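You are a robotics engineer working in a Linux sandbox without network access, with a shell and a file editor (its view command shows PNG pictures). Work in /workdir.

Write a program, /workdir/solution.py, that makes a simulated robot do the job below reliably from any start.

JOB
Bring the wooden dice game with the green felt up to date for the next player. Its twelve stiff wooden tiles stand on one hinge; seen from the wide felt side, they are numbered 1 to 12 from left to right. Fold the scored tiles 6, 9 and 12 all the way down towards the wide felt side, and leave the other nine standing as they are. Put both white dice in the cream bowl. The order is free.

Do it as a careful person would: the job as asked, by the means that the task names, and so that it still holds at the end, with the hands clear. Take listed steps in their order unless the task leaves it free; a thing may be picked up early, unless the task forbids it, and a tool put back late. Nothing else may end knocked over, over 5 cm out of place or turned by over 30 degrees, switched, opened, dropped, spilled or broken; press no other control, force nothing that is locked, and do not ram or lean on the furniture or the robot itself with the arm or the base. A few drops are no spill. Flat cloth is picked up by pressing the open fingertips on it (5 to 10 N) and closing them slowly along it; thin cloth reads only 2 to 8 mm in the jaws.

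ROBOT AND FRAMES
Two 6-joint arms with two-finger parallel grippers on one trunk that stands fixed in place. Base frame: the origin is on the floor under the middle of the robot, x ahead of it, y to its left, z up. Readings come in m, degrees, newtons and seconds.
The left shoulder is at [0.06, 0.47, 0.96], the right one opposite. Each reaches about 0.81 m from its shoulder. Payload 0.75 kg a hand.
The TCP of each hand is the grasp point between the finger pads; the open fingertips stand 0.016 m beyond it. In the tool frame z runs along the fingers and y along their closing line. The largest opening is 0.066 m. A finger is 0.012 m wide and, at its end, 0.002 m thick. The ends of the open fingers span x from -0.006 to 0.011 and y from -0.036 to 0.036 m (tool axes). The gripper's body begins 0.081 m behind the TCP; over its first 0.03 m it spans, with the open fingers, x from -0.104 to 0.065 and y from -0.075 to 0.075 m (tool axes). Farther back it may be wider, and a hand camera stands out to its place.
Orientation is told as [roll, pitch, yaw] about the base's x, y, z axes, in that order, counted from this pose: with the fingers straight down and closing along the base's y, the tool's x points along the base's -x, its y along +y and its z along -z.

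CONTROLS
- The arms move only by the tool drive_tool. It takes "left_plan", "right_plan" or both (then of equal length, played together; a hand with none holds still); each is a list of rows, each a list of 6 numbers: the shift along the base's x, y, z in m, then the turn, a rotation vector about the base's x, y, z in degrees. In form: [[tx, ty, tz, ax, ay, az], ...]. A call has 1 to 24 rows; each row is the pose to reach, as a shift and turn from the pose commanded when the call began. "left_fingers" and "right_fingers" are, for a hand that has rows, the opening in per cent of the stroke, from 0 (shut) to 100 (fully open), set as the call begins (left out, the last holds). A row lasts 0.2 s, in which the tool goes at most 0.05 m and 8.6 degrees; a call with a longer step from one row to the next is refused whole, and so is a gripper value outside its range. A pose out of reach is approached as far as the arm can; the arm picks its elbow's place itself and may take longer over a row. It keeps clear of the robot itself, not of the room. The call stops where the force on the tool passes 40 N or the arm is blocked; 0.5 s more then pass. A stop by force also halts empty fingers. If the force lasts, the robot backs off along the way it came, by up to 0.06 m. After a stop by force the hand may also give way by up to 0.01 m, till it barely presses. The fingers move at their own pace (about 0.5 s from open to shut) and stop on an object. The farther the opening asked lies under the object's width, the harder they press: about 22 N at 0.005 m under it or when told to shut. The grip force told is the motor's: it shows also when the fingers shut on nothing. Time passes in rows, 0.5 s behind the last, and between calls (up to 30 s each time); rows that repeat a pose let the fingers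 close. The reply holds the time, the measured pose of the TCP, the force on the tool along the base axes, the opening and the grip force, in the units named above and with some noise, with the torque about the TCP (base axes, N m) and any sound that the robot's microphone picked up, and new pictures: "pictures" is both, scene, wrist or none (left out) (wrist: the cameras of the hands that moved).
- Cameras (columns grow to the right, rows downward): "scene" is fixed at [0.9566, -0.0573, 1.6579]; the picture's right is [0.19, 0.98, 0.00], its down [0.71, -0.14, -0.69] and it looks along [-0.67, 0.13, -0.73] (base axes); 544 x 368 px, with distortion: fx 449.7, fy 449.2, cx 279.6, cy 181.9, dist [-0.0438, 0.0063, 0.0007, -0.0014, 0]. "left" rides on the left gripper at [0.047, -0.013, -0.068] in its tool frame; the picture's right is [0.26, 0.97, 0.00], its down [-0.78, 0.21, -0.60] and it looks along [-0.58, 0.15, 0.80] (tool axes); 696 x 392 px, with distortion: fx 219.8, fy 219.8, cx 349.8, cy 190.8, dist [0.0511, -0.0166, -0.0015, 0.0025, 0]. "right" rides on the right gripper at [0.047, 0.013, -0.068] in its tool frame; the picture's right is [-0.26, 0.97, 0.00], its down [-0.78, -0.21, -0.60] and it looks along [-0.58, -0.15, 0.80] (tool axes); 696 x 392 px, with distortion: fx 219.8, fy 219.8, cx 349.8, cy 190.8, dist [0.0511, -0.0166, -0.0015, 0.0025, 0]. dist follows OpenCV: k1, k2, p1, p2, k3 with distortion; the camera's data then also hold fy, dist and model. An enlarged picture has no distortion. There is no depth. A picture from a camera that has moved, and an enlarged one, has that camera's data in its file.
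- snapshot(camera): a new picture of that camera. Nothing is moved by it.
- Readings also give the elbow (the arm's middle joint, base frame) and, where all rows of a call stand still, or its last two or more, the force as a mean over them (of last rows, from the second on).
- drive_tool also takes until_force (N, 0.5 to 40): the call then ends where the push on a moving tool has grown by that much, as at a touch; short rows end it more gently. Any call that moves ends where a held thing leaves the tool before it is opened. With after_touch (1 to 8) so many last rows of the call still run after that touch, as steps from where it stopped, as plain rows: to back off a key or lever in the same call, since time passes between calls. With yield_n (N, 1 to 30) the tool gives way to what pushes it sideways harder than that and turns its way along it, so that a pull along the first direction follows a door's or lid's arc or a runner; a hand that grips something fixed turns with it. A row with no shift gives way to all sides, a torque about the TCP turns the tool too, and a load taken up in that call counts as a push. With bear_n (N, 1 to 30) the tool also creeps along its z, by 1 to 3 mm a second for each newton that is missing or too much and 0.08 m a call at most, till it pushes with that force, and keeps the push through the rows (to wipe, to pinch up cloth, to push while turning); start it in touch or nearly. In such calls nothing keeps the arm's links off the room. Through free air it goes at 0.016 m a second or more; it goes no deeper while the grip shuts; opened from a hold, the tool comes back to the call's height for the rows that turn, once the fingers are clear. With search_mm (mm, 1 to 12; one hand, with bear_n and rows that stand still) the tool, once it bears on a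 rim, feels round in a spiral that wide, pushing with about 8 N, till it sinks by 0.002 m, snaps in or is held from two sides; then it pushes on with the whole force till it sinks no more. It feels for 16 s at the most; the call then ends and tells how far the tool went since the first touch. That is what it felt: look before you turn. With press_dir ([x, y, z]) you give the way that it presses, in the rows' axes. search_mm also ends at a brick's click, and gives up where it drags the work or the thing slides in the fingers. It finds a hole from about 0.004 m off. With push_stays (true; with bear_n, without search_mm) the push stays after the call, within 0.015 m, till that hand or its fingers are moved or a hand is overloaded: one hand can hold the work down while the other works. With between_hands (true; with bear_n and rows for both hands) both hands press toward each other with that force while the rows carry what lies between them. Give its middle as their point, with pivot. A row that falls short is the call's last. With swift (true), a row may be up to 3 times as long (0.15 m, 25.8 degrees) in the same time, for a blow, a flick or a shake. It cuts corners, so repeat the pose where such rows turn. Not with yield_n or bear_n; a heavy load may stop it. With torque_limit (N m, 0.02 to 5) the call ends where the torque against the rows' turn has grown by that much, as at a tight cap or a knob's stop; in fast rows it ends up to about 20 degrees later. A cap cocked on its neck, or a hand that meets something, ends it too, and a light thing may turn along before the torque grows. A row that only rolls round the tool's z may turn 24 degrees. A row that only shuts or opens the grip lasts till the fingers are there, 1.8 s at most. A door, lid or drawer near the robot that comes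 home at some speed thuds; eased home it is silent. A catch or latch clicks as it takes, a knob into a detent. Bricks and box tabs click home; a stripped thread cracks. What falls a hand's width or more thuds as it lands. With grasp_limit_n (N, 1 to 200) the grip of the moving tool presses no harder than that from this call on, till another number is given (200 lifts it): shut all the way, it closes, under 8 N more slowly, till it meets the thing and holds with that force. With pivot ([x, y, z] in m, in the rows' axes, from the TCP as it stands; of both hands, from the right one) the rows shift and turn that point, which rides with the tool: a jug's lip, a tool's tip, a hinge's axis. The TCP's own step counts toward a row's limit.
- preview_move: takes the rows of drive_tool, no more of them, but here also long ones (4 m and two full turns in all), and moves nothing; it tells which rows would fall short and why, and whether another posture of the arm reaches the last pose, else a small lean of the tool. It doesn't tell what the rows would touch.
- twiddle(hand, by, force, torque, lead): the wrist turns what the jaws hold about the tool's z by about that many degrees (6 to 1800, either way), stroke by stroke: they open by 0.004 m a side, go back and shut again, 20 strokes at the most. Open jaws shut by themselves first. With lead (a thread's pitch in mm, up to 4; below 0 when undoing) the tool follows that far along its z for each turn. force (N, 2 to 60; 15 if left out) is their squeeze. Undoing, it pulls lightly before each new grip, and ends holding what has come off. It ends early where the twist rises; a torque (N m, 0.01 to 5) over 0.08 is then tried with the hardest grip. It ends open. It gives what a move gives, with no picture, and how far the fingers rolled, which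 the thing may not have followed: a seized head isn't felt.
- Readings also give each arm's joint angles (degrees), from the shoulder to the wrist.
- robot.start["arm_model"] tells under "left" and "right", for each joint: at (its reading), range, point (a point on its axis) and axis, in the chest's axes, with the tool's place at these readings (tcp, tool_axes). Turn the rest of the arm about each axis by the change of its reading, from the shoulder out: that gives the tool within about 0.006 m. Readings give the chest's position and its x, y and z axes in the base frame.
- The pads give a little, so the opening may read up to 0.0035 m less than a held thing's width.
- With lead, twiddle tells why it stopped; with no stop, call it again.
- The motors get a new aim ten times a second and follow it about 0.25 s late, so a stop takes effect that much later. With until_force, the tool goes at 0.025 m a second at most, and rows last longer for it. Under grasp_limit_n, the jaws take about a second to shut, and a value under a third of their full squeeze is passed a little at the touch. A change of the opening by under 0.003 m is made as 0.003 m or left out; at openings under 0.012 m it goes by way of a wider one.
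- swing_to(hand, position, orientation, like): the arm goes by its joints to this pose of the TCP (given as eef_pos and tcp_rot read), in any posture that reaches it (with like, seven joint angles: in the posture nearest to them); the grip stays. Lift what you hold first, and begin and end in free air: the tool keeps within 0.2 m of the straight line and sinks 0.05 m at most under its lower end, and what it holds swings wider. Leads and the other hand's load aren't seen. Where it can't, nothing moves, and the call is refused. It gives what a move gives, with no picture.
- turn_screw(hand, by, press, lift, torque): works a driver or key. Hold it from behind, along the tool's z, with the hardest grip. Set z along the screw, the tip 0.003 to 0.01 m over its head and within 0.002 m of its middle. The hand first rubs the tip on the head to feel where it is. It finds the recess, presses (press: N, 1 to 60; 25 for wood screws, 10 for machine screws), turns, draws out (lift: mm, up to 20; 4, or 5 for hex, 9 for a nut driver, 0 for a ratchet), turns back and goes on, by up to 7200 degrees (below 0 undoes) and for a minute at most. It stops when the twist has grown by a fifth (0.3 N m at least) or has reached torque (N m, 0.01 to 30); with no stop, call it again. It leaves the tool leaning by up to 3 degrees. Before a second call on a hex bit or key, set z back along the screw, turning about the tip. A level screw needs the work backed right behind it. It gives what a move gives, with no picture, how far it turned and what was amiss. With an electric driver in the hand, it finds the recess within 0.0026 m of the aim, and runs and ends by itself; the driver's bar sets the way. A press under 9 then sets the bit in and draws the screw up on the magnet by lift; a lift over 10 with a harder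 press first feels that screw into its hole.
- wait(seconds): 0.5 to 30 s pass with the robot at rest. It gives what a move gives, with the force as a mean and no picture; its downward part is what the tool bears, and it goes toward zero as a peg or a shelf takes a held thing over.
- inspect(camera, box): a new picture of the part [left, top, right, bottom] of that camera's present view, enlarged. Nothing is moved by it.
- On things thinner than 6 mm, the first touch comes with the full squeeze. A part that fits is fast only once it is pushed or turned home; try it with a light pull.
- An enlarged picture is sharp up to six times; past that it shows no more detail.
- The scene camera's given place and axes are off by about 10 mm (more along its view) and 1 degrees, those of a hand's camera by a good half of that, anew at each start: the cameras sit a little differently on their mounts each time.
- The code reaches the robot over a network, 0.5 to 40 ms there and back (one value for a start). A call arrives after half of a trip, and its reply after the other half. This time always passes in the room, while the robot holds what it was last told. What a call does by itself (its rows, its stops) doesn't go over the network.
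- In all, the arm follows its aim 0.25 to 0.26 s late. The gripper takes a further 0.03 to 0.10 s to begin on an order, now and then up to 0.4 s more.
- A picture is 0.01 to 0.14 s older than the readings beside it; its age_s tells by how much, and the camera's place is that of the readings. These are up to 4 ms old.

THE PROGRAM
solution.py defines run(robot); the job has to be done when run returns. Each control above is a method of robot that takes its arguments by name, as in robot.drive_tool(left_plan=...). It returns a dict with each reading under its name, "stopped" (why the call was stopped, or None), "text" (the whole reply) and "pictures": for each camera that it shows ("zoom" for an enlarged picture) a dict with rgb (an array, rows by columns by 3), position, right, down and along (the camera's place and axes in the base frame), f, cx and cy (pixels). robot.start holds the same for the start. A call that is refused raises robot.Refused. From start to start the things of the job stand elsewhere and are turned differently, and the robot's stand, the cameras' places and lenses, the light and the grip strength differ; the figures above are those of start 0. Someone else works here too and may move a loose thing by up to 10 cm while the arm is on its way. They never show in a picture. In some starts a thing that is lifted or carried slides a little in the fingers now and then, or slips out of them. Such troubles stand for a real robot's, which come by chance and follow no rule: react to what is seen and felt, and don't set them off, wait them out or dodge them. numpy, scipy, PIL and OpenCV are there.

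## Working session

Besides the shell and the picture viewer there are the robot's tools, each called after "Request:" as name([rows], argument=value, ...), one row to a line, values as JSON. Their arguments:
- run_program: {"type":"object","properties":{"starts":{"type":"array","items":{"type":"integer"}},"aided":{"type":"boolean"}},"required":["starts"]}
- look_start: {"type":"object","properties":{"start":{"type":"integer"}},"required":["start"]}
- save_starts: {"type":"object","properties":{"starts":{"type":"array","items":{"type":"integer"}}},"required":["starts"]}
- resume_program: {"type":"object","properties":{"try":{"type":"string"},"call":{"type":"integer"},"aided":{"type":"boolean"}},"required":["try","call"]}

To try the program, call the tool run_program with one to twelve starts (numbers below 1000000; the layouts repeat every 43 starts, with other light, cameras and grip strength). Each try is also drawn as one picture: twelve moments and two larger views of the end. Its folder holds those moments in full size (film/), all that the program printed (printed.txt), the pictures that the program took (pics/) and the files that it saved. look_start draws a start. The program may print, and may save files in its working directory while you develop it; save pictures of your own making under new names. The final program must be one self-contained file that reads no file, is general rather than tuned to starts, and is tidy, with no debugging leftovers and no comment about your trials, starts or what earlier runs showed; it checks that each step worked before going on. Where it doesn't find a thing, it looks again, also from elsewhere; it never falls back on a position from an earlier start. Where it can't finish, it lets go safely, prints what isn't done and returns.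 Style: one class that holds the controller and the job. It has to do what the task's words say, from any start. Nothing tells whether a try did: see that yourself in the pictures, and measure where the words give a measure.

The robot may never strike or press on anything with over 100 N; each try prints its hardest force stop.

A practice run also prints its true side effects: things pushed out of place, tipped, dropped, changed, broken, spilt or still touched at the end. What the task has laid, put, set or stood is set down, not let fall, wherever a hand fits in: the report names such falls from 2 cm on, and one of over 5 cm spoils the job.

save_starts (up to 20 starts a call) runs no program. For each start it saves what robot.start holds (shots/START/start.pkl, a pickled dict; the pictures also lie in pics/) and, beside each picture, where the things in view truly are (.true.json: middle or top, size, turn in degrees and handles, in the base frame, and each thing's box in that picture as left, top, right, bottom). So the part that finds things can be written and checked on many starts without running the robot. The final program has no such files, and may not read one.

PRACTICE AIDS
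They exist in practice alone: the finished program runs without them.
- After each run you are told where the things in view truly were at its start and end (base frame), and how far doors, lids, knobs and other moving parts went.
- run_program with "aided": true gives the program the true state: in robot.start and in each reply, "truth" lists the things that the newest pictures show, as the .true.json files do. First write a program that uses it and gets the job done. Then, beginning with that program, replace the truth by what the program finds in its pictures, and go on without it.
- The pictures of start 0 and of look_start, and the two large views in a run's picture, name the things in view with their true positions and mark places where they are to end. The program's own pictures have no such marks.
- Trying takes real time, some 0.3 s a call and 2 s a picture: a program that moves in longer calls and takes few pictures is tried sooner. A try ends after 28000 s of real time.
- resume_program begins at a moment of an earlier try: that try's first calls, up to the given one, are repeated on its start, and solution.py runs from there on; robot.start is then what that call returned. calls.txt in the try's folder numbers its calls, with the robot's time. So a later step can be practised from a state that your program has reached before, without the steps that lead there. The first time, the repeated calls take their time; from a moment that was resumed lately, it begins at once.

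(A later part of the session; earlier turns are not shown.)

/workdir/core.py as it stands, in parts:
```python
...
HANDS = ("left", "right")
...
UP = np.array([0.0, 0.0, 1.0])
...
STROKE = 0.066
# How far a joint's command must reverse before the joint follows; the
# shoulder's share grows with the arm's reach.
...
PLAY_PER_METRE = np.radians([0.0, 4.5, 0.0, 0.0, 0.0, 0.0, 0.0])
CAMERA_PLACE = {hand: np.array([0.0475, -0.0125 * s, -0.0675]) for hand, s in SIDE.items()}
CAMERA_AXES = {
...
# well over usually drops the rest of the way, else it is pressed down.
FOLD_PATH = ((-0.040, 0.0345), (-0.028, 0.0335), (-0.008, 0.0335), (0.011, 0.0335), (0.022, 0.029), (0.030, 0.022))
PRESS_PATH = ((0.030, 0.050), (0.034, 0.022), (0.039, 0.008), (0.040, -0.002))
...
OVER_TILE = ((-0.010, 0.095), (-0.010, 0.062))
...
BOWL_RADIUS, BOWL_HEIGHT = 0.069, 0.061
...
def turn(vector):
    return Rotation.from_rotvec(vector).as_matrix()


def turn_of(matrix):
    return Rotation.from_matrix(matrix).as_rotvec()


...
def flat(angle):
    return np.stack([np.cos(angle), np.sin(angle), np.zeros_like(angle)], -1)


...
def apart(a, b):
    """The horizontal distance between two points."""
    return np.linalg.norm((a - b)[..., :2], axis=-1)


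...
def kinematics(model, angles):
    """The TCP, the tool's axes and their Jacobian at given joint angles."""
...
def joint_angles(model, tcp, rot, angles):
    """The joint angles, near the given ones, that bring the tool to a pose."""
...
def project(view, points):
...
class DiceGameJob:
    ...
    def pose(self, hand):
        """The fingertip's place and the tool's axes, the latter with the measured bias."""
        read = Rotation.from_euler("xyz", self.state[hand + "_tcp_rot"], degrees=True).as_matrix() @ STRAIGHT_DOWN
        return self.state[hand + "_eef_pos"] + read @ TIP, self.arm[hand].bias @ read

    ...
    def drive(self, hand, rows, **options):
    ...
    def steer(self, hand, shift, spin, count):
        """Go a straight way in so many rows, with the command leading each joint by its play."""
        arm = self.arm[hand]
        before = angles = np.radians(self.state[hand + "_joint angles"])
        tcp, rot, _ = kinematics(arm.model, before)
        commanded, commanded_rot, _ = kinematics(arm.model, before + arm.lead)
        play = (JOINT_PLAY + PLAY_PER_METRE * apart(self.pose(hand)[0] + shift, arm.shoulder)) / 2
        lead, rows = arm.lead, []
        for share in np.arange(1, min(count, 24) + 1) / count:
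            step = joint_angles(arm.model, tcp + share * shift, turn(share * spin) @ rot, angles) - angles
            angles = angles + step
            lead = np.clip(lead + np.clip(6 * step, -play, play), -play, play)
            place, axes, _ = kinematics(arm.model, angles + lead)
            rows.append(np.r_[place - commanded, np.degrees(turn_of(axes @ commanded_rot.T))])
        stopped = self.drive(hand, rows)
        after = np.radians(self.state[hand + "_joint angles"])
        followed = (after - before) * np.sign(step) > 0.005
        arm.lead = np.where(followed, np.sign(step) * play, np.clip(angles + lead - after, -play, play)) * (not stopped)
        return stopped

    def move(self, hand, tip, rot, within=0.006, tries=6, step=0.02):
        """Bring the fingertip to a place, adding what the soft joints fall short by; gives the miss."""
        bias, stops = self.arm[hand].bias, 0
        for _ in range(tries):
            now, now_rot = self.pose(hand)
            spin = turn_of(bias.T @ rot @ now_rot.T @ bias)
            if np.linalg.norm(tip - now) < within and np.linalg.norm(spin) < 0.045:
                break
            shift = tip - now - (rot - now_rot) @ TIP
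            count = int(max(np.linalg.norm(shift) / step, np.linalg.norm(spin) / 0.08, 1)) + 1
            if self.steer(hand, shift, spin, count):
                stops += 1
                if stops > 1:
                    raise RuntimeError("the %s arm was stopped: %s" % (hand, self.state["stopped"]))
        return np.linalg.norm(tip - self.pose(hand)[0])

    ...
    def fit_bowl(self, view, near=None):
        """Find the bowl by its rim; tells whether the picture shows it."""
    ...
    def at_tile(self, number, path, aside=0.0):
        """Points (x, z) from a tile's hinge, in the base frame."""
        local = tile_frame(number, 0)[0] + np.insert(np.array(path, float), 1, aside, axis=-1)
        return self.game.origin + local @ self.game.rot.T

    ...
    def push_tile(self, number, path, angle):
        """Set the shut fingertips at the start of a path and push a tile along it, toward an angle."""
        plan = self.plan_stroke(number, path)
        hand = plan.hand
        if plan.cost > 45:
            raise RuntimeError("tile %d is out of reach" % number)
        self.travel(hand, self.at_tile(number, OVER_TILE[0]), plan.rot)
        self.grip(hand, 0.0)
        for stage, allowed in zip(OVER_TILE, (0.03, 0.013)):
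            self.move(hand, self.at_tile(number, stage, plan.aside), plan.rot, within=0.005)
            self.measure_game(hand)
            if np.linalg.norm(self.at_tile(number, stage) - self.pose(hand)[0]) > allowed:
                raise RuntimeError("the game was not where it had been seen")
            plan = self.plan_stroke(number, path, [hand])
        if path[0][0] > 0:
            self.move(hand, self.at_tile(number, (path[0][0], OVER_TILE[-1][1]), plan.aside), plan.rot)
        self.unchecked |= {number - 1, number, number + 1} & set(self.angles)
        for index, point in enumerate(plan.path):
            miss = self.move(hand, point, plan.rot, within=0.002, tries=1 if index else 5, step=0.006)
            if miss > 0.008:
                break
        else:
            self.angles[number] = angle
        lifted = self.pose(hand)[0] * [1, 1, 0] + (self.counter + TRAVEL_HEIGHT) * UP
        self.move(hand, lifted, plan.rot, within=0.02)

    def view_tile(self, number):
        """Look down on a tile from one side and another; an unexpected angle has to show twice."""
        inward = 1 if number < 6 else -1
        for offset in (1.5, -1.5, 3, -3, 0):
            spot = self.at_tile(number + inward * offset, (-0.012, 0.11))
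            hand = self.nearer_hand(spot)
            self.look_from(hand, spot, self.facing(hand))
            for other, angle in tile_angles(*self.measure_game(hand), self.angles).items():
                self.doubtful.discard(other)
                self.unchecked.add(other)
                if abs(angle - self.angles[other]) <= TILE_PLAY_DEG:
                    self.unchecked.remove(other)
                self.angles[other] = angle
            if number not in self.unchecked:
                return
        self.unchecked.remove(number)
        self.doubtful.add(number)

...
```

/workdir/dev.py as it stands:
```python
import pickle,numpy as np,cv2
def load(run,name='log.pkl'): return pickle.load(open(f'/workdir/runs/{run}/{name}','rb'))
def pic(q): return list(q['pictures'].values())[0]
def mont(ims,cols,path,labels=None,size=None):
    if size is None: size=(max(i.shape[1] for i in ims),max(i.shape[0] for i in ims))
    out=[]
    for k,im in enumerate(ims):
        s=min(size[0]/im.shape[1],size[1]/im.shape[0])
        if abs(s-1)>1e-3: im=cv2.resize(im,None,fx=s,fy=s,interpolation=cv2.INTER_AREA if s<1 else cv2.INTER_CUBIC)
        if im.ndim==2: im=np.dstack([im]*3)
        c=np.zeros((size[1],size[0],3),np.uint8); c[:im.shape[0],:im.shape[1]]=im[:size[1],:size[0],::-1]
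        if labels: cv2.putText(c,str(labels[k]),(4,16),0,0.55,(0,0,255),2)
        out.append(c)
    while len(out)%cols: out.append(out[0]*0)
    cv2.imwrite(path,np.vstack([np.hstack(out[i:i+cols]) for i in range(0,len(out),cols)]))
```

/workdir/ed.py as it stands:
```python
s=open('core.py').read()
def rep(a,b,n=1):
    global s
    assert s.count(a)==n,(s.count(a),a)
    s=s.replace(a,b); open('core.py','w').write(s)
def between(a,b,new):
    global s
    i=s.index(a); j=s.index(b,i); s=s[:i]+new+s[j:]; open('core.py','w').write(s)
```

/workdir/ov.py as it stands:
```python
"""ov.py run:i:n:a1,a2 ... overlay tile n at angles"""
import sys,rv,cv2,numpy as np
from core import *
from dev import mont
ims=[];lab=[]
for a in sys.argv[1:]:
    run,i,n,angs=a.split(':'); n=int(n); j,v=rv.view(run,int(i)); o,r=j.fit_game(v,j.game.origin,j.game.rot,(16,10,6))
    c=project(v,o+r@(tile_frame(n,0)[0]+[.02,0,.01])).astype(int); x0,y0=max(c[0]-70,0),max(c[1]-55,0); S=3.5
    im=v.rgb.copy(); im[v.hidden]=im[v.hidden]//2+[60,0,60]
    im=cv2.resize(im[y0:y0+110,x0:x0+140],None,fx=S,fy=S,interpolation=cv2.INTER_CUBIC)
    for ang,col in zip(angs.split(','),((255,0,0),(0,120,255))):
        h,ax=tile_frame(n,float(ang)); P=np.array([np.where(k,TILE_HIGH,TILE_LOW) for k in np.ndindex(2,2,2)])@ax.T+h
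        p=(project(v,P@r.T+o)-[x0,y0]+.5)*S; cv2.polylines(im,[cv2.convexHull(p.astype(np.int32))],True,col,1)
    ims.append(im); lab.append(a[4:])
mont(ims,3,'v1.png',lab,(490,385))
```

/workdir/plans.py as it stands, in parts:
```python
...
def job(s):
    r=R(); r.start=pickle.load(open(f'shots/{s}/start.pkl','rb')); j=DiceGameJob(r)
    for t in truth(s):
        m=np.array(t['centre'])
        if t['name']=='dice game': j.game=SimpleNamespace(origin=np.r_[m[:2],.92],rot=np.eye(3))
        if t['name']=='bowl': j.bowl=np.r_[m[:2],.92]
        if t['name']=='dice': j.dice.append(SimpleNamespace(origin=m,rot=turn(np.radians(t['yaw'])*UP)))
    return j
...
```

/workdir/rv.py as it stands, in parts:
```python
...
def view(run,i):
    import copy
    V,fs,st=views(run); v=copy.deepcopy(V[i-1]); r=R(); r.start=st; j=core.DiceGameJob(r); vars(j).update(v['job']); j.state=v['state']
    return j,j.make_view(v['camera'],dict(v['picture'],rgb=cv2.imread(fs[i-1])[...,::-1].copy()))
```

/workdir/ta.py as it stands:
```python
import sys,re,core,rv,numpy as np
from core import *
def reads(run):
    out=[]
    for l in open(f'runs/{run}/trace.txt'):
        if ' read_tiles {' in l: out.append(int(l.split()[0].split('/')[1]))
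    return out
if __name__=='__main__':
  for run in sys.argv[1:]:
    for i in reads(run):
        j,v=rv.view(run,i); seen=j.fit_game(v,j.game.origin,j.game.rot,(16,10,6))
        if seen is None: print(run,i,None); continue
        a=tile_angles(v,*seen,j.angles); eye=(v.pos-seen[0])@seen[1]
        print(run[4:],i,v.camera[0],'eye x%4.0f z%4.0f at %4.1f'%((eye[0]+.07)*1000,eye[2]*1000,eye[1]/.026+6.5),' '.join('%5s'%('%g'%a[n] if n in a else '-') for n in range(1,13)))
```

```bash
cd /workdir && cat > play3.py <<'E'
import pickle,sys,glob,numpy as np
from core import *
np.set_printoptions(precision=2,suppress=True,linewidth=200)
def data(run,hand):
    st,log=pickle.load(open(f'runs/{run}/log.pkl','rb')); m=st['arm_model'][hand]
    q=np.radians(st[hand+'_joint angles']); out=[]
    for i,(n,k,r) in enumerate(log):
        if n!='drive_tool' or hand+'_plan' not in k: continue
        rows=np.array(k[hand+'_plan']); qn=np.radians(r[hand+'_joint angles'])
        P,Rm,_=kinematics(m,q); qc=q; path=[]
        for row in rows:
            qc=joint_angles(m,P+row[:3],turn(np.radians(row[3:]))@Rm,qc); path.append(qc-q)
        tcp,rot,J=kinematics(m,qn)
        out.append(dict(run=run,i=i+1,q0=q,q=qn,path=np.array(path),J=J[:3],reach=apart(tcp,np.array(m['point'][1])),size=np.linalg.norm(rows[-1,:3]),z=tcp[2]+.96,
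                        bad=bool(r.get('stopped')) or any('out of reach' in x for x in r) ))
        q=qn
    return out
if __name__=='__main__':
    D=[data(r[5:],h) for r in sorted(glob.glob('runs/0*')) if r[5:8]>='007' and glob.glob(r+'/log.pkl') for h in HANDS]
    pickle.dump([d for d in D if len(d)>10],open('play.pkl','wb'))
E
python3 play3.py; cat > play4.py <<'E'
import pickle,numpy as np
np.set_printoptions(precision=2,suppress=True,linewidth=200)
D=pickle.load(open('play.pkl','rb'))
def ev(base=(.3,.3,0,1.2,.2,.6,.2),per=(0,4.5,0,0,0,0,0),thr=.29,soft=0,adapt=0,ret=False):
    E=[]
    for S in D:
        lead=np.zeros(7); sc=np.ones(7)
        for s in S:
            p=np.radians(np.array(base)+np.array(per)*s['reach'])/2*sc
            c=lead+s['path']; q=np.zeros(7); l0=lead
            for ci in c: q=np.clip(q,ci-p,ci+p)
            le=c[-1]-q
            q=q+soft*(le-l0)
            dq=s['q']-s['q0']; e=s['J']@(dq-q)
            if not s['bad'] and 0.001<s['size']<.07: E.append((*e,np.degrees(s['q'][3]),s['z']))
            last=np.sign(s['path'][-1]-(s['path'][-2] if len(s['path'])>1 else 0))
            if adapt and not s['bad'] and s['size']<.07:
                comp=le-l0; k=np.abs(comp)>p
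                sc=np.where(k,np.clip(sc*(1-adapt*np.clip((dq-q)/np.where(k,comp,1),-1,1)),.4,1.5),sc)
            lead=np.where(dq*last>np.radians(thr),last*p,np.clip(c[-1]-dq,-p,p))*(not s['bad'])
    E=np.array(E); n=np.linalg.norm(E[:,:3],axis=1)*1000
    if ret: return E
    return np.array([np.sqrt((np.minimum(n,15)**2).mean()),np.percentile(n,50),np.percentile(n,90),np.percentile(n,98),np.sqrt((np.minimum(n,15)[E[:,3]<45]**2).mean())])
if __name__=='__main__':
    print('now',ev(),len(ev(ret=True)))
    for t in (.15,.5,.8,1.5,3,100): print('thr',t,ev(thr=t))
    for e in (.6,.8,1,1.4): print('elbow',e,ev(base=(.3,.3,0,e,.2,.6,.2),thr=.8))
    for e in (.2,.4,.8): print('wrist',e,ev(base=(.3,.3,0,1,.2,e,.2),thr=.8))
    for b,p in ((0,4.5),(.6,4.5),(1.3,2.5),(1,2.5),(2.4,0),(-.5,6)): print('sh',b,p,ev(base=(.3,b,0,1,.2,.6,.2),per=(0,p,0,0,0,0,0),thr=.8))
    for a in (.1,.25,.5): print('adapt',a,ev(base=(.3,.3,0,1,.2,.6,.2),thr=.8,adapt=a))
    for a in (.05,.1,.2): print('soft',a,ev(base=(.3,.3,0,1,.2,.6,.2),per=(0,4.5*(1+a),0,0,0,0,0),thr=.8,soft=a))
E
python3 play4.py
```

```text
now [ 3.75  2.32  5.5  10.39  5.1 ] 1123
thr 0.15 [ 3.77  2.33  5.58 10.34  5.12]
thr 0.5 [ 3.74  2.3   5.5  10.14  5.11]
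thr 0.8 [ 3.81  2.38  5.61 10.3   5.12]
thr 1.5 [ 3.94  2.49  5.99 10.29  5.31]
thr 3 [ 3.92  2.51  5.95 10.5   5.17]
thr 100 [ 4.65  3.29  7.14 10.96  5.67]
elbow 0.6 [ 4.38  3.    6.58 11.42  5.55]
elbow 0.8 [ 4.01  2.54  6.04 10.87  5.29]
elbow 1 [ 3.81  2.29  5.76 10.42  5.14]
elbow 1.4 [ 4.02  2.7   5.95 10.39  5.24]
wrist 0.2 [ 3.88  2.43  5.73 10.35  5.15]
wrist 0.4 [ 3.82  2.29  5.75 10.37  5.12]
wrist 0.8 [ 3.85  2.39  5.78 10.42  5.19]
sh 0 4.5 [3.57 2.24 5.26 9.43 4.77]
sh 0.6 4.5 [ 4.4   2.55  7.16 12.08  5.8 ]
sh 1.3 2.5 [3.64 2.28 5.35 9.67 4.89]
sh 1 2.5 [3.54 2.18 5.1  9.54 4.78]
sh 2.4 0 [3.61 2.29 5.2  9.97 4.86]
sh -0.5 6 [ 3.92  2.33  5.85 11.16  5.29]
adapt 0.1 [ 3.87  2.46  5.75 10.13  5.13]
adapt 0.25 [3.94 2.55 5.92 9.71 5.12]
adapt 0.5 [ 4.1   2.64  6.23 10.62  5.26]
soft 0.05 [ 3.76  2.29  5.63 10.25  5.04]
soft 0.1 [ 3.72  2.32  5.54 10.29  4.94]
soft 0.2 [ 3.73  2.36  5.51 10.26  4.8 ]
```

```bash
cd /workdir && python3 - <<'E'
s=open('play3.py').read()
s=s.replace("q=np.radians(st[hand+'_joint angles']); out=[]","q=np.radians(st[hand+'_joint angles']); out=[]; tq=lambda r,q: kinematics(m,q)[2].T@np.r_[r[hand+'_contact_force'],r[hand+'_torque']]; t0=tq(st,q)")
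s=s.replace("out.append(dict(run=run,","t1=tq(r,qn)\n        out.append(dict(t0=t0,t1=t1,hand=hand,run=run,").replace("        q=qn\n","        q=qn; t0=t1\n")
open('play3.py','w').write(s)
E
python3 play3.py; python3 - <<'E'
import pickle,numpy as np
np.set_printoptions(precision=2,suppress=True,linewidth=200)
D=pickle.load(open('/workdir/play.pkl','rb'))
for S in D:
    S=[s for s in S if not s['bad'] and 0.001<s['size']<.05]
    if len(S)<15: continue
    dl=np.degrees([s['path'][-1]-(s['q']-s['q0']) for s in S]); dt=np.array([s['t1']-s['t0'] for s in S])
    o='%-12s %s'%(S[0]['run'],S[0]['hand'][0])
    for j in (0,1,3,5):
        k=(dl[:,j]@dt[:,j])/(dt[:,j]@dt[:,j]); o+=' | j%d k %6.3f res %.2f of %.2f'%(j,k,np.std(dl[:,j]-k*dt[:,j]),dl[:,j].std())
    print(o)
for s in [S for S in D if S[0]['run']=='011_start11' and S[0]['hand']=='right'][0]:
    if 111<=s['i']<=146: print(s['i'],'dcmd',np.degrees(s['path'][-1][[1,3,5]]),'dq',np.degrees((s['q']-s['q0'])[[1,3,5]]),'tau',s['t1'][[1,3,5]])
E
```

```text
007_start0   l | j0 k -0.211 res 0.23 of 0.27 | j1 k  0.020 res 1.32 of 1.32 | j3 k -0.077 res 0.64 of 0.87 | j5 k  0.020 res 0.52 of 0.53
007_start0   r | j0 k -0.248 res 0.16 of 0.21 | j1 k  0.046 res 1.21 of 1.23 | j3 k -0.094 res 0.73 of 1.03 | j5 k  0.029 res 0.57 of 0.59
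007_start13  l | j0 k -0.151 res 0.18 of 0.20 | j1 k -0.174 res 1.33 of 1.42 | j3 k -0.095 res 0.50 of 0.73 | j5 k  0.005 res 0.35 of 0.35
007_start13  r | j0 k -0.295 res 0.17 of 0.25 | j1 k -0.081 res 1.32 of 1.37 | j3 k -0.105 res 0.33 of 0.85 | j5 k  0.044 res 0.36 of 0.40
007_start2   l | j0 k -0.209 res 0.15 of 0.19 | j1 k  0.020 res 1.32 of 1.32 | j3 k -0.078 res 0.43 of 0.84 | j5 k  0.046 res 0.37 of 0.46
007_start2   r | j0 k -0.052 res 0.19 of 0.20 | j1 k  0.010 res 1.45 of 1.45 | j3 k -0.103 res 0.50 of 0.97 | j5 k  0.045 res 0.35 of 0.43
008_start13  l | j0 k  0.018 res 0.21 of 0.21 | j1 k  0.002 res 1.61 of 1.61 | j3 k -0.057 res 1.21 of 1.26 | j5 k -0.030 res 0.71 of 0.74
008_start13  r | j0 k -0.150 res 0.23 of 0.25 | j1 k -0.022 res 1.12 of 1.12 | j3 k -0.105 res 0.54 of 0.78 | j5 k  0.049 res 0.45 of 0.48
008_start17  l | j0 k -0.130 res 0.17 of 0.18 | j1 k -0.021 res 1.15 of 1.15 | j3 k -0.080 res 0.69 of 0.91 | j5 k  0.041 res 0.49 of 0.53
008_start17  r | j0 k -0.156 res 0.25 of 0.29 | j1 k  0.131 res 1.36 of 1.42 | j3 k -0.059 res 0.74 of 0.82 | j5 k  0.036 res 0.52 of 0.54
008_start2   l | j0 k -0.152 res 0.25 of 0.27 | j1 k -0.017 res 1.30 of 1.31 | j3 k -0.066 res 1.01 of 1.13 | j5 k  0.008 res 0.84 of 0.84
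008_start2   r | j0 k -0.058 res 0.18 of 0.19 | j1 k  0.040 res 1.20 of 1.21 | j3 k -0.093 res 0.75 of 1.02 | j5 k  0.036 res 0.52 of 0.55
008_start6   l | j0 k -0.209 res 0.18 of 0.22 | j1 k -0.058 res 1.42 of 1.43 | j3 k -0.041 res 0.60 of 0.64 | j5 k  0.002 res 0.49 of 0.49
008_start6   r | j0 k  0.000 res 0.19 of 0.19 | j1 k  0.066 res 1.41 of 1.44 | j3 k -0.080 res 0.65 of 0.88 | j5 k  0.035 res 0.53 of 0.57
010_start0   r | j0 k -0.088 res 0.19 of 0.20 | j1 k  0.006 res 1.02 of 1.02 | j3 k -0.081 res 0.82 of 0.88 | j5 k  0.035 res 0.63 of 0.64
011_start11  l | j0 k -0.177 res 0.22 of 0.26 | j1 k  0.009 res 1.23 of 1.23 | j3 k -0.062 res 0.53 of 0.79 | j5 k  0.014 res 0.34 of 0.36
011_start11  r | j0 k -0.018 res 0.22 of 0.22 | j1 k  0.166 res 1.34 of 1.45 | j3 k -0.109 res 0.64 of 0.97 | j5 k  0.056 res 0.40 of 0.50
011_start17  l | j0 k -0.149 res 0.18 of 0.19 | j1 k  0.023 res 1.49 of 1.49 | j3 k -0.098 res 0.96 of 1.18 | j5 k  0.056 res 0.58 of 0.65
011_start6   l | j0 k -0.025 res 0.21 of 0.21 | j1 k -0.059 res 1.74 of 1.76 | j3 k -0.052 res 0.79 of 0.87 | j5 k -0.009 res 0.60 of 0.61
011_start6   r | j0 k  0.006 res 0.18 of 0.18 | j1 k  0.431 res 1.07 of 1.41 | j3 k -0.108 res 0.69 of 0.91 | j5 k  0.062 res 0.45 of 0.53
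111 dcmd [-5.23  9.01 -0.03] dq [-5.   8.1  0.1] tau [-1.9  -6.38 -5.37]
113 dcmd [ 19.31 -23.06 -12.61] dq [ 15.6 -17.9 -14.5] tau [2.86 5.27 4.84]
114 dcmd [-0.   -1.91  1.12] dq [-0.1 -1.6  0.4] tau [0.95 2.61 2.75]
115 dcmd [ 0.  0. -0.] dq [0. 0. 0.] tau [0.72 2.34 2.52]
117 dcmd [ 0.34  7.28 -2.93] dq [ 0.7  6.5 -2.6] tau [-3.05 -3.77 -2.5 ]
118 dcmd [-0.4  -2.49  1.23] dq [-0.2 -1.8  1.2] tau [3.73 5.49 4.27]
119 dcmd [ 0.52  2.28 -1.43] dq [ 0.2  2.3 -1.6] tau [0.49 1.   0.75]
120 dcmd [ 0.03 -3.12  1.7 ] dq [-0.1 -3.6  2.3] tau [3.78 6.93 6.15]
121 dcmd [ 0.22  3.47 -1.99] dq [ 0.4  3.  -2.2] tau [-3.75 -3.67 -1.95]
122 dcmd [-0.85 -3.07  1.98] dq [-0.3 -2.6  1.8] tau [4.41 6.17 4.78]
124 dcmd [ -6.8   20.33 -10.93] dq [ -5.6  20.2 -10.5] tau [-1.39 -6.52 -5.32]
125 dcmd [-1.82 -1.22 -0.19] dq [-2.2  0.2 -0.8] tau [3.97 2.58 0.6 ]
126 dcmd [ 3.07 -0.67  1.36] dq [ 0.4 -0.5  0.9] tau [-0.27  2.13  2.14]
127 dcmd [ 0.07  1.07 -0.93] dq [ 0.3  0.2 -0.3] tau [-3.4  -3.15 -1.16]
128 dcmd [-1.46 -1.28  0.85] dq [ 0.  -1.2  1. ] tau [3.47 5.02 2.94]
129 dcmd [ 3.54 -2.43  0.05] dq [ 1.7 -0.9 -0.6] tau [1.91 5.8  4.77]
130 dcmd [  2.06 -15.49  12.2 ] dq [  3.1 -17.1  12.7] tau [3.8  6.84 5.92]
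131 dcmd [-9.76  6.58  3.53] dq [-7.4  5.   3.8] tau [-2.11 -6.55 -6.23]
132 dcmd [-0.19  1.78 -1.69] dq [-0.4  2.4 -1.5] tau [-3.05 -7.56 -6.3 ]
134 dcmd [ 13.08 -15.37  -0.82] dq [  9.3 -11.4  -2.5] tau [4.25 6.87 5.95]
135 dcmd [ 1.6  -3.86  1.77] dq [ 2.5 -5.1  2.2] tau [4.29 6.61 6.13]
137 dcmd [-4.58 10.91 -5.85] dq [-2.5 10.3 -6. ] tau [-2.68 -6.87 -6.5 ]
138 dcmd [ 4.15 -2.3   1.54] dq [0.8 0.  0.6] tau [2.49 5.21 4.69]
140 dcmd [-10.08  18.77  -9.92] dq [-7.4 17.5 -9.1] tau [-1.16 -6.25 -5.22]
141 dcmd [ 1.28  0.29 -0.53] dq [-0.1  1.5 -1.2] tau [1.85 2.26 1.01]
142 dcmd [ 2.   -2.47  1.39] dq [ 0.6 -1.8  1.2] tau [2.48 6.24 4.6 ]
143 dcmd [ 1.77 -2.56  0.37] dq [ 2.  -3.   0.7] tau [2.82 6.7  5.1 ]
144 dcmd [ 3.85 -6.67  2.07] dq [ 3.9 -6.5  1.8] tau [3.02 6.59 5.3 ]
145 dcmd [ 4.66 -8.73  3.48] dq [ 4.5 -8.4  3.4] tau [3.5  6.78 5.93]
146 dcmd [ 3.34 -5.42  1.82] dq [ 3.1 -4.9  1.5] tau [3.54 6.64 6.21]
```

```bash
cd /workdir && cat > play5.py <<'E'
import pickle,numpy as np
from scipy.optimize import minimize
np.set_printoptions(precision=2,suppress=True,linewidth=200)
D=pickle.load(open('play.pkl','rb'))
# per joint: residual of plain play model against features
rows={1:[],3:[],5:[]}
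for S in D:
    for a,b in zip(S[:-1],S[1:]):
        if a['bad'] or b['bad'] or not .001<b['size']<.07: continue
        for j in rows:
            v=lambda s: np.degrees(s['path'][-1,j]-(s['path'][-2,j] if len(s['path'])>1 else 0))
            da,db=np.degrees(a['q']-a['q0'])[j],np.degrees(b['q']-b['q0'])[j]; c=np.degrees(b['path'][-1,j])
            if abs(da)>.6 and abs(db)>.6 and da*v(a)>0 and db*v(b)>0: rows[j].append((da*db<0,(c-db)*np.sign(db),abs(v(a)),abs(v(b)),b['reach'],np.degrees(b['q'][3]),abs(db),np.sign(db)))
for j in rows:
    R=np.array(rows[j],float)
    for rev in (0,1):
        r=R[R[:,0]==rev]; print('joint',j,'rev',rev,'n',len(r),'loss %.2f sd %.2f'%(r[:,1].mean(),r[:,1].std()))
        for col,nm in ((2,'vprev'),(3,'vnow')):
            o='    '+nm
            for lo,hi in ((0,.3),(.3,.7),(.7,1.2),(1.2,2),(2,3),(3,9)):
                k=(r[:,col]>lo)&(r[:,col]<=hi); o+=' | %3d %5.2f %4.2f'%(k.sum(),np.median(r[k,1]) if k.any() else 0,r[k,1].std() if k.any() else 0)
            print(o)
E
python3 play5.py
```

```text
joint 1 rev 0 n 420 loss -0.12 sd 0.44
    vprev |  33  0.14 0.80 |  87 -0.09 0.33 | 198 -0.06 0.35 |  55 -0.19 0.32 |  25 -0.32 0.72 |  21 -0.42 0.49
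    vnow |  46 -0.27 0.59 | 130 -0.09 0.34 | 177 -0.04 0.35 |  47 -0.02 0.44 |  14 -0.41 0.82 |   5  0.39 1.20
joint 1 rev 1 n 137 loss 2.54 sd 0.64
    vprev |  14  2.51 1.00 |  17  2.48 0.77 |  22  2.49 0.60 |  29  2.40 0.57 |  26  2.67 0.49 |  29  2.44 0.42
    vnow |  12  2.36 0.75 |  11  2.36 0.31 |  14  2.62 0.69 |  43  2.42 0.60 |  43  2.72 0.46 |  11  2.89 0.49
joint 3 rev 0 n 467 loss -0.29 sd 0.84
    vprev |  10  0.22 1.40 |  19  0.26 0.86 |  90 -0.06 0.96 | 136 -0.13 0.63 |  69 -0.04 0.83 | 136 -0.59 0.78
    vnow |  28 -0.70 1.16 |  93 -0.28 0.53 | 129 -0.30 0.72 | 144 -0.02 0.67 |  32  0.08 1.05 |  35 -0.21 1.14
joint 3 rev 1 n 377 loss 0.74 sd 0.74
    vprev |  26  0.67 0.78 |  64  0.62 0.60 | 107  0.79 0.56 | 109  0.72 0.85 |  36  0.91 0.69 |  29  0.88 1.02
    vnow |   6  0.25 0.27 |  30  0.51 0.58 | 147  0.75 0.50 | 123  0.70 0.78 |  28  0.85 0.60 |  39  1.06 1.13
joint 5 rev 0 n 333 loss -0.12 sd 0.51
    vprev |  38  0.07 0.39 |  85 -0.01 0.34 |  59 -0.21 0.73 |  29 -0.21 0.46 |  61 -0.05 0.38 |  58 -0.22 0.55
    vnow |  48 -0.45 0.69 |  96 -0.01 0.36 | 110 -0.07 0.38 |  33 -0.10 0.63 |  28  0.07 0.39 |  15  0.24 0.54
joint 5 rev 1 n 345 loss 0.30 sd 0.45
    vprev |  35  0.20 0.41 |  81  0.21 0.40 |  99  0.21 0.45 |  54  0.37 0.40 |  44  0.38 0.51 |  31  0.47 0.52
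    vnow |  21  0.21 0.32 | 114  0.25 0.36 | 111  0.18 0.42 |  35  0.35 0.44 |  31  0.51 0.65 |  32  0.60 0.50
```

```bash
cd /workdir && cat > play6.py <<'E'
import pickle,numpy as np
from scipy.optimize import minimize
np.set_printoptions(precision=2,suppress=True,linewidth=200)
D=pickle.load(open('play.pkl','rb'))
# padded arrays, all series at once
N=max(map(len,D)); M=len(D)
path=np.zeros((N,M,24,7)); dq=np.zeros((N,M,7)); J=np.zeros((N,M,3,7)); reach=np.zeros((N,M,1)); use=np.zeros((N,M),bool); bad=np.zeros((N,M,1),bool); el=np.zeros((N,M)); size=np.zeros((N,M))
for m,S in enumerate(D):
    for n,s in enumerate(S):
        k=len(s['path']); path[n,m,:k]=np.diff(np.vstack([np.zeros(7),s['path']]),axis=0); dq[n,m]=s['q']-s['q0']; J[n,m]=s['J']; reach[n,m]=s['reach']; bad[n,m]=s['bad']; use[n,m]=not s['bad'] and .001<s['size']<.07; el[n,m]=np.degrees(s['q'][3]); size[n,m]=s['size']
def ev(x,mode=0,ret=False):
    base=np.radians([.3,x[0],0,x[2],.2,x[3],.2]); per=np.radians([0,x[1],0,0,0,0,0]); ramp=np.abs(np.array([1,x[4],0,x[5],1,x[6],1])); f=ramp/(1+ramp)
    lead=np.zeros((M,7)); E=np.zeros((N,M,3))
    for n in range(N):
        p=(base+per*reach[n])/2; l=np.clip(lead,-p,p); l0=l; last=np.zeros((M,7))
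        for d in np.moveaxis(path[n],1,0):
            l=np.clip(l+f*d,-p,p); last=np.where(d!=0,np.sign(d),last)
        c=path[n].sum(1); q=c-(l-l0); E[n]=np.einsum('mij,mj->mi',J[n],dq[n]-q)
        if mode==0: lead=l
        elif mode==1: lead=np.where(dq[n]*last>np.radians(.5),l,np.clip(l0+c-dq[n],-p,p))
        elif mode==2: lead=np.clip(l+x[7]*(q-dq[n]),-p,p)
        lead=lead*~bad[n]
    n=np.linalg.norm(E,axis=2)*1000
    if ret: return n
    return np.array([np.sqrt((np.minimum(n,15)[use]**2).mean()),*np.percentile(n[use],[50,90,98]),np.sqrt((np.minimum(n,15)[use&(el<45)]**2).mean()),np.sqrt((np.minimum(n,15)[use&(size<.02)]**2).mean())])
x0=np.array([.3,4.5,1.2,.6,6,6,6,.5])
for mode in (0,1,2):
    print(mode,ev(x0,mode))
    r=minimize(lambda x:ev(x,mode)[0],[1,2.5,1,.5,5,.6,.5,.5],method='Nelder-Mead',options=dict(maxfev=500)); print('   ',r.x,ev(r.x,mode))
E
time python3 play6.py
```

```text
0 [3.55 2.27 5.2  9.52 4.68 2.95]
    [ 1.24  2.11  0.99  0.57  6.72  2.48  1.19 -1.09] [3.24 2.09 4.4  8.96 4.33 2.77]
1 [3.61 2.32 5.25 9.52 4.77 3.04]
    [1.11 2.47 0.99 0.57 7.12 2.59 1.26 1.42] [3.36 2.12 4.7  9.01 4.44 2.95]
2 [3.67 2.51 5.43 9.1  4.57 3.15]
    [1.46 1.82 1.04 0.61 5.14 1.93 1.05 0.09] [3.23 2.07 4.39 8.85 4.28 2.76]
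real	1m6.417s
user	1m6.492s
sys	0m0.062s
```

```bash
cd /workdir && sed -i '/^x0=/,$d' play6.py && python3 - <<'E'
from play6 import *
x=[1.25,2.1,1.0,.55,6.5,2.3,1.2,0]
n=ev(x,0,True)
for lo,hi in ((0,30),(30,36),(36,45),(45,60),(60,80),(80,180)):
    o='elbow %3d-%3d'%(lo,hi)
    for a,b in ((.001,.012),(.012,.03),(.03,.07)):
        k=use&(el>lo)&(el<=hi)&(size>a)&(size<=b); o+=' | n %3d med %.1f p90 %.1f max %4.1f'%(k.sum(),*np.percentile(n[k] if k.any() else [0],[50,90,100]))
    print(o)
for i,m in sorted(np.argwhere(use&(n>8.5)).tolist(),key=lambda a:a[::-1]):
    s=D[m][i]; p=D[m][i-1]; print(s['run'],s['hand'][0],s['i'],'err %.0f size %.0f el %.0f prev bad %d prevel %.0f prevsize %.0f'%(n[i,m],s['size']*1000,el[i,m],p['bad'],el[i-1,m],p['size']*1000),np.degrees(s['path'][-1][[1,3,5]]),np.degrees(dq[i,m][[1,3,5]]))
E
```

```text
elbow   0- 30 | n  11 med 2.1 p90 4.2 max  6.1 | n   9 med 3.3 p90 16.7 max 17.8 | n  15 med 3.5 p90 7.9 max 15.2
elbow  30- 36 | n  10 med 1.4 p90 3.8 max  8.1 | n  10 med 2.8 p90 18.0 max 21.0 | n  10 med 4.0 p90 8.9 max  9.2
elbow  36- 45 | n  40 med 2.1 p90 4.8 max 12.8 | n  84 med 2.4 p90 6.1 max 10.5 | n  64 med 2.6 p90 5.4 max 12.7
elbow  45- 60 | n  70 med 1.7 p90 3.3 max  7.7 | n 221 med 2.0 p90 4.2 max 25.6 | n 116 med 2.7 p90 5.3 max 10.7
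elbow  60- 80 | n  76 med 2.0 p90 3.4 max  5.1 | n 130 med 1.7 p90 3.9 max 12.0 | n  56 med 2.5 p90 4.3 max  5.8
elbow  80-180 | n  52 med 1.5 p90 3.2 max  4.3 | n 112 med 1.6 p90 3.8 max 12.7 | n  37 med 2.2 p90 3.4 max  4.4
007_start0 r 121 err 18 size 15 el 13 prev bad 0 prevel 16 prevsize 87 [-1.56  0.04  0.32] [-0.1 -3.4  2.9]
007_start0 r 123 err 13 size 59 el 37 prev bad 0 prevel 13 prevsize 15 [-18.34  28.05 -13.18] [-14.8  24.3 -11.6]
007_start0 r 138 err 15 size 32 el 14 prev bad 0 prevel 24 prevsize 66 [ 0.57 -7.51  3.27] [ 1.3 -9.9  4.5]
007_start0 r 166 err 12 size 27 el 77 prev bad 0 prevel 81 prevsize 3 [ 4.34 -6.79  2.  ] [ 5.1 -4.8  1.3]
007_start13 r 448 err 10 size 26 el 79 prev bad 0 prevel 84 prevsize 4 [ 4.17 -5.92  1.56] [ 5.1 -4.7  1.4]
007_start13 r 467 err 13 size 26 el 86 prev bad 0 prevel 91 prevsize 10 [ 4.38 -6.31  1.9 ] [ 5.7 -4.8  1.3]
007_start13 r 484 err 11 size 26 el 94 prev bad 0 prevel 98 prevsize 12 [ 4.65 -6.24  1.81] [ 5.6 -4.4  1. ]
007_start2 l 27 err 9 size 20 el 55 prev bad 0 prevel 38 prevsize 142 [ -9.72  18.61 -12.84] [ -9.3  17.5 -12. ]
007_start2 r 440 err 14 size 25 el 48 prev bad 0 prevel 57 prevsize 10 [ 5.42 -9.73  4.08] [ 6.8 -8.6  3.7]
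008_start17 r 141 err 9 size 22 el 43 prev bad 0 prevel 44 prevsize 17 [ 2.04 -0.35 -1.46] [ 2.4 -1.7 -0.7]
008_start17 r 142 err 14 size 24 el 47 prev bad 0 prevel 43 prevsize 22 [ 0.07  3.82 -1.8 ] [ 0.4  4.1 -1.5]
008_start17 r 169 err 26 size 25 el 47 prev bad 0 prevel 49 prevsize 16 [ 3.6  -1.99  0.91] [ 1.2 -2.1  1.3]
008_start17 r 185 err 9 size 15 el 48 prev bad 0 prevel 52 prevsize 55 [-0.3  -2.3   0.36] [ 0.1 -3.3  1.4]
008_start2 l 15 err 9 size 35 el 34 prev bad 0 prevel 39 prevsize 24 [ 1.06 -1.24  1.08] [ 2.4 -5.8  5.3]
008_start2 l 17 err 9 size 19 el 37 prev bad 0 prevel 39 prevsize 3 [-1.09 -1.04  0.74] [ 0.3 -1.5  1. ]
008_start2 l 80 err 9 size 36 el 34 prev bad 0 prevel 36 prevsize 161 [-2.2  -1.94  1.73] [ 0.5 -1.9  1. ]
008_start2 l 83 err 9 size 38 el 28 prev bad 0 prevel 34 prevsize 0 [ 5.26 -4.6   1.72] [ 3.5 -6.5  3.3]
008_start6 r 114 err 9 size 19 el 36 prev bad 0 prevel 44 prevsize 22 [ 4.27 -6.34  2.16] [ 4.3 -7.6  2.6]
008_start6 r 115 err 18 size 23 el 34 prev bad 0 prevel 36 prevsize 19 [ 2.24 -0.49 -1.6 ] [ 1.5 -1.7 -1.6]
010_start0 r 12 err 21 size 26 el 33 prev bad 0 prevel 38 prevsize 9 [-2.6   0.51  0.57] [ 0.1 -4.8  4.6]
010_start0 r 14 err 13 size 10 el 40 prev bad 0 prevel 39 prevsize 25 [-1.36  0.96 -0.42] [ 0.   0.6 -0.3]
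011_start11 r 120 err 9 size 17 el 36 prev bad 0 prevel 40 prevsize 19 [ 0.03 -3.12  1.7 ] [-0.1 -3.6  2.3]
011_start17 l 45 err 10 size 13 el 44 prev bad 0 prevel 49 prevsize 128 [-0.42 -1.5   2.44] [ 0.  -4.2  4.1]
011_start17 r 147 err 13 size 28 el 26 prev bad 0 prevel 18 prevsize 63 [-6.03  6.52 -3.06] [-5.1  7.1 -2.7]
011_start17 r 148 err 11 size 54 el 48 prev bad 0 prevel 26 prevsize 28 [-17.1   25.37  -9.03] [-16.3  22.2  -7.5]
011_start6 r 133 err 16 size 18 el 30 prev bad 0 prevel 43 prevsize 14 [  8.31 -14.15   6.72] [  6.1 -12.8   5.9]
```

```bash
cd /workdir && python3 - <<'E'
from ed import *
between("# How far a joint's command must reverse","CAMERA_PLACE =","""# How far a joint's command must reverse before the joint follows it fully, and
# how fast that play is taken up; the shoulder's grows with the arm's reach.
JOINT_PLAY = np.radians([0.3, 1.25, 0.0, 1.0, 0.2, 0.55, 0.2])
PLAY_PER_METRE = np.radians([0.0, 2.1, 0.0, 0.0, 0.0, 0.0, 0.0])
PLAY_RATE = np.array([1.0, 6.5, 0.0, 2.3, 1.0, 1.2, 1.0])
""")
between('''        before = angles = np.radians(self.state[hand + "_joint angles"])''','    def move(self','''        angles = np.radians(self.state[hand + "_joint angles"])
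        tcp, rot, _ = kinematics(arm.model, angles)
        commanded, commanded_rot, _ = kinematics(arm.model, angles + arm.lead)
        play = (JOINT_PLAY + PLAY_PER_METRE * apart(self.pose(hand)[0] + shift, arm.shoulder)) / 2
        rows = []
        for share in np.arange(1, min(count, 24) + 1) / count:
            step = joint_angles(arm.model, tcp + share * shift, turn(share * spin) @ rot, angles) - angles
            angles = angles + step
            arm.lead = np.clip(arm.lead + np.clip(PLAY_RATE * step, -play, play), -play, play)
            place, axes, _ = kinematics(arm.model, angles + arm.lead)
            rows.append(np.r_[place - commanded, np.degrees(turn_of(axes @ commanded_rot.T))])
        return self.drive(hand, rows)

''')
rep("FOLD_PATH = ((-0.040, 0.0345), (-0.028, 0.0335), (-0.008, 0.0335), (0.011, 0.0335), (0.022, 0.029), (0.030, 0.022))",
"FOLD_PATH = ((-0.046, 0.037), (-0.037, 0.035), (-0.027, 0.0335), (-0.009, 0.0335), (0.010, 0.0335),\n             (0.022, 0.029), (0.030, 0.022))")
between("        for index, point in enumerate(plan.path):","    def view_tile(",'''        self.move(hand, plan.path[0], plan.rot, within=0.004, step=0.008)
        if all(self.move(hand, point, plan.rot, within=0.002, tries=1, step=0.006) < 0.006 for point in plan.path[1:]):
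            self.angles[number] = angle
        lifted = self.pose(hand)[0] * [1, 1, 0] + self.at_tile(number, OVER_TILE[-1]) * UP
        self.move(hand, lifted, plan.rot, within=0.012, tries=3)

''')
E
cat > ob.py <<'E'
import sys,rv,cv2,numpy as np,json
from core import *
from dev import mont
from plans import job
ims=[];lab=[]
for a in sys.argv[1:]:
    run,i=a.split(':'); j,v=rv.view(run,int(i)); b=job(int(run.split('start')[1])).bowl
    im=np.repeat((v.blue*255).astype(np.uint8)[...,None],3,2)
    ok=j.fit_bowl(v,j.bowl)
    for o,col in ((b,(255,0,0)),)+(((j.bowl,(0,255,0)),) if ok else ()):
        for p in project(v,o+BOWL_HEIGHT*UP+BOWL_RADIUS*flat(np.arange(60)*np.pi/30)).round().astype(int): cv2.circle(im,tuple(p),1,col,-1)
    ims.append(im[:240,130:560]); lab.append(a[4:]); print(a,ok,np.degrees(turn_of(v.bias)).round(1))
mont(ims,3,'v1.png',lab,(500,279))
E
python3 ob.py 008_start2:21 008_start2:23 008_start2:31 008_start2:36 008_start2:58 008_start2:65; grep "fit(" runs/008_start2/trace.txt | grep "die_ou\|finger" | head -14 | cut -c1-110
```

```text
008_start2:21 False [-2.4 -1.4  0. ]
008_start2:23 False [-2.4 -1.4  0. ]
008_start2:31 True [-2.4 -1.4  0. ]
008_start2:36 True [-2.4 -1.4  0. ]
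008_start2:58 True [-1.9 -2.3 -0. ]
008_start2:65 True [-2.7 -3.6 -0. ]
1/1     finger fit([0.3035, 0.4699, 1.1632] yaw 180 skew [0.0, 0.2, -0.4] n 68 sh 1.00)
2/2     finger fit([0.2631, -0.2335, 1.1755] yaw -180 skew [-0.2, 0.1, 0.6] n 60 sh 0.88)
35/14     die_ou fit([0.5306, 0.1904, 0.9312] yaw 75 skew [0.0, 0.0, 0.0] n 56 sh 0.78)
39/16     die_ou fit([0.5378, 0.1858, 0.9263] yaw 75 skew [2.4, 1.4, 0.0] n 72 sh 1.00)
45/18     die_ou fit([0.543, 0.1844, 0.9261] yaw 75 skew [0.2, 0.5, -0.0] n 69 sh 0.96)
50/20     die_ou fit([0.5442, 0.1842, 0.9258] yaw 75 skew [0.2, 0.6, 0.0] n 69 sh 0.96)
71/32     die_ou fit([0.5283, 0.1852, 0.9251] yaw 45 skew [0.1, 0.1, -0.0] n 2 sh 0.03)
90/38     die_ou fit([0.54, 0.1856, 0.9274] yaw 54 skew [2.3, 0.8, 0.0] n 71 sh 0.99)
96/40     die_ou fit([0.5435, 0.184, 0.9268] yaw 53 skew [0.3, 0.5, -0.0] n 72 sh 1.00)
99/42     die_ou fit([0.5438, 0.1841, 0.9255] yaw 53 skew [0.1, 0.3, -0.0] n 70 sh 0.97)
119/54     die_ou fit([0.4544, 0.1044, 0.9316] yaw -1 skew [-0.1, -0.8, -0.0] n 10 sh 0.32)
120/55     die_ou fit([0.5267, 0.181, 0.9252] yaw 57 skew [-0.1, 0.1, -0.0] n 2 sh 0.03)
138/60     die_ou fit([0.5444, 0.1844, 0.9267] yaw 63 skew [-0.8, 0.5, -0.0] n 72 sh 1.00)
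145/62     die_ou fit([0.5452, 0.1841, 0.9248] yaw 63 skew [0.0, -0.0, -0.0] n 72 sh 1.00)
```

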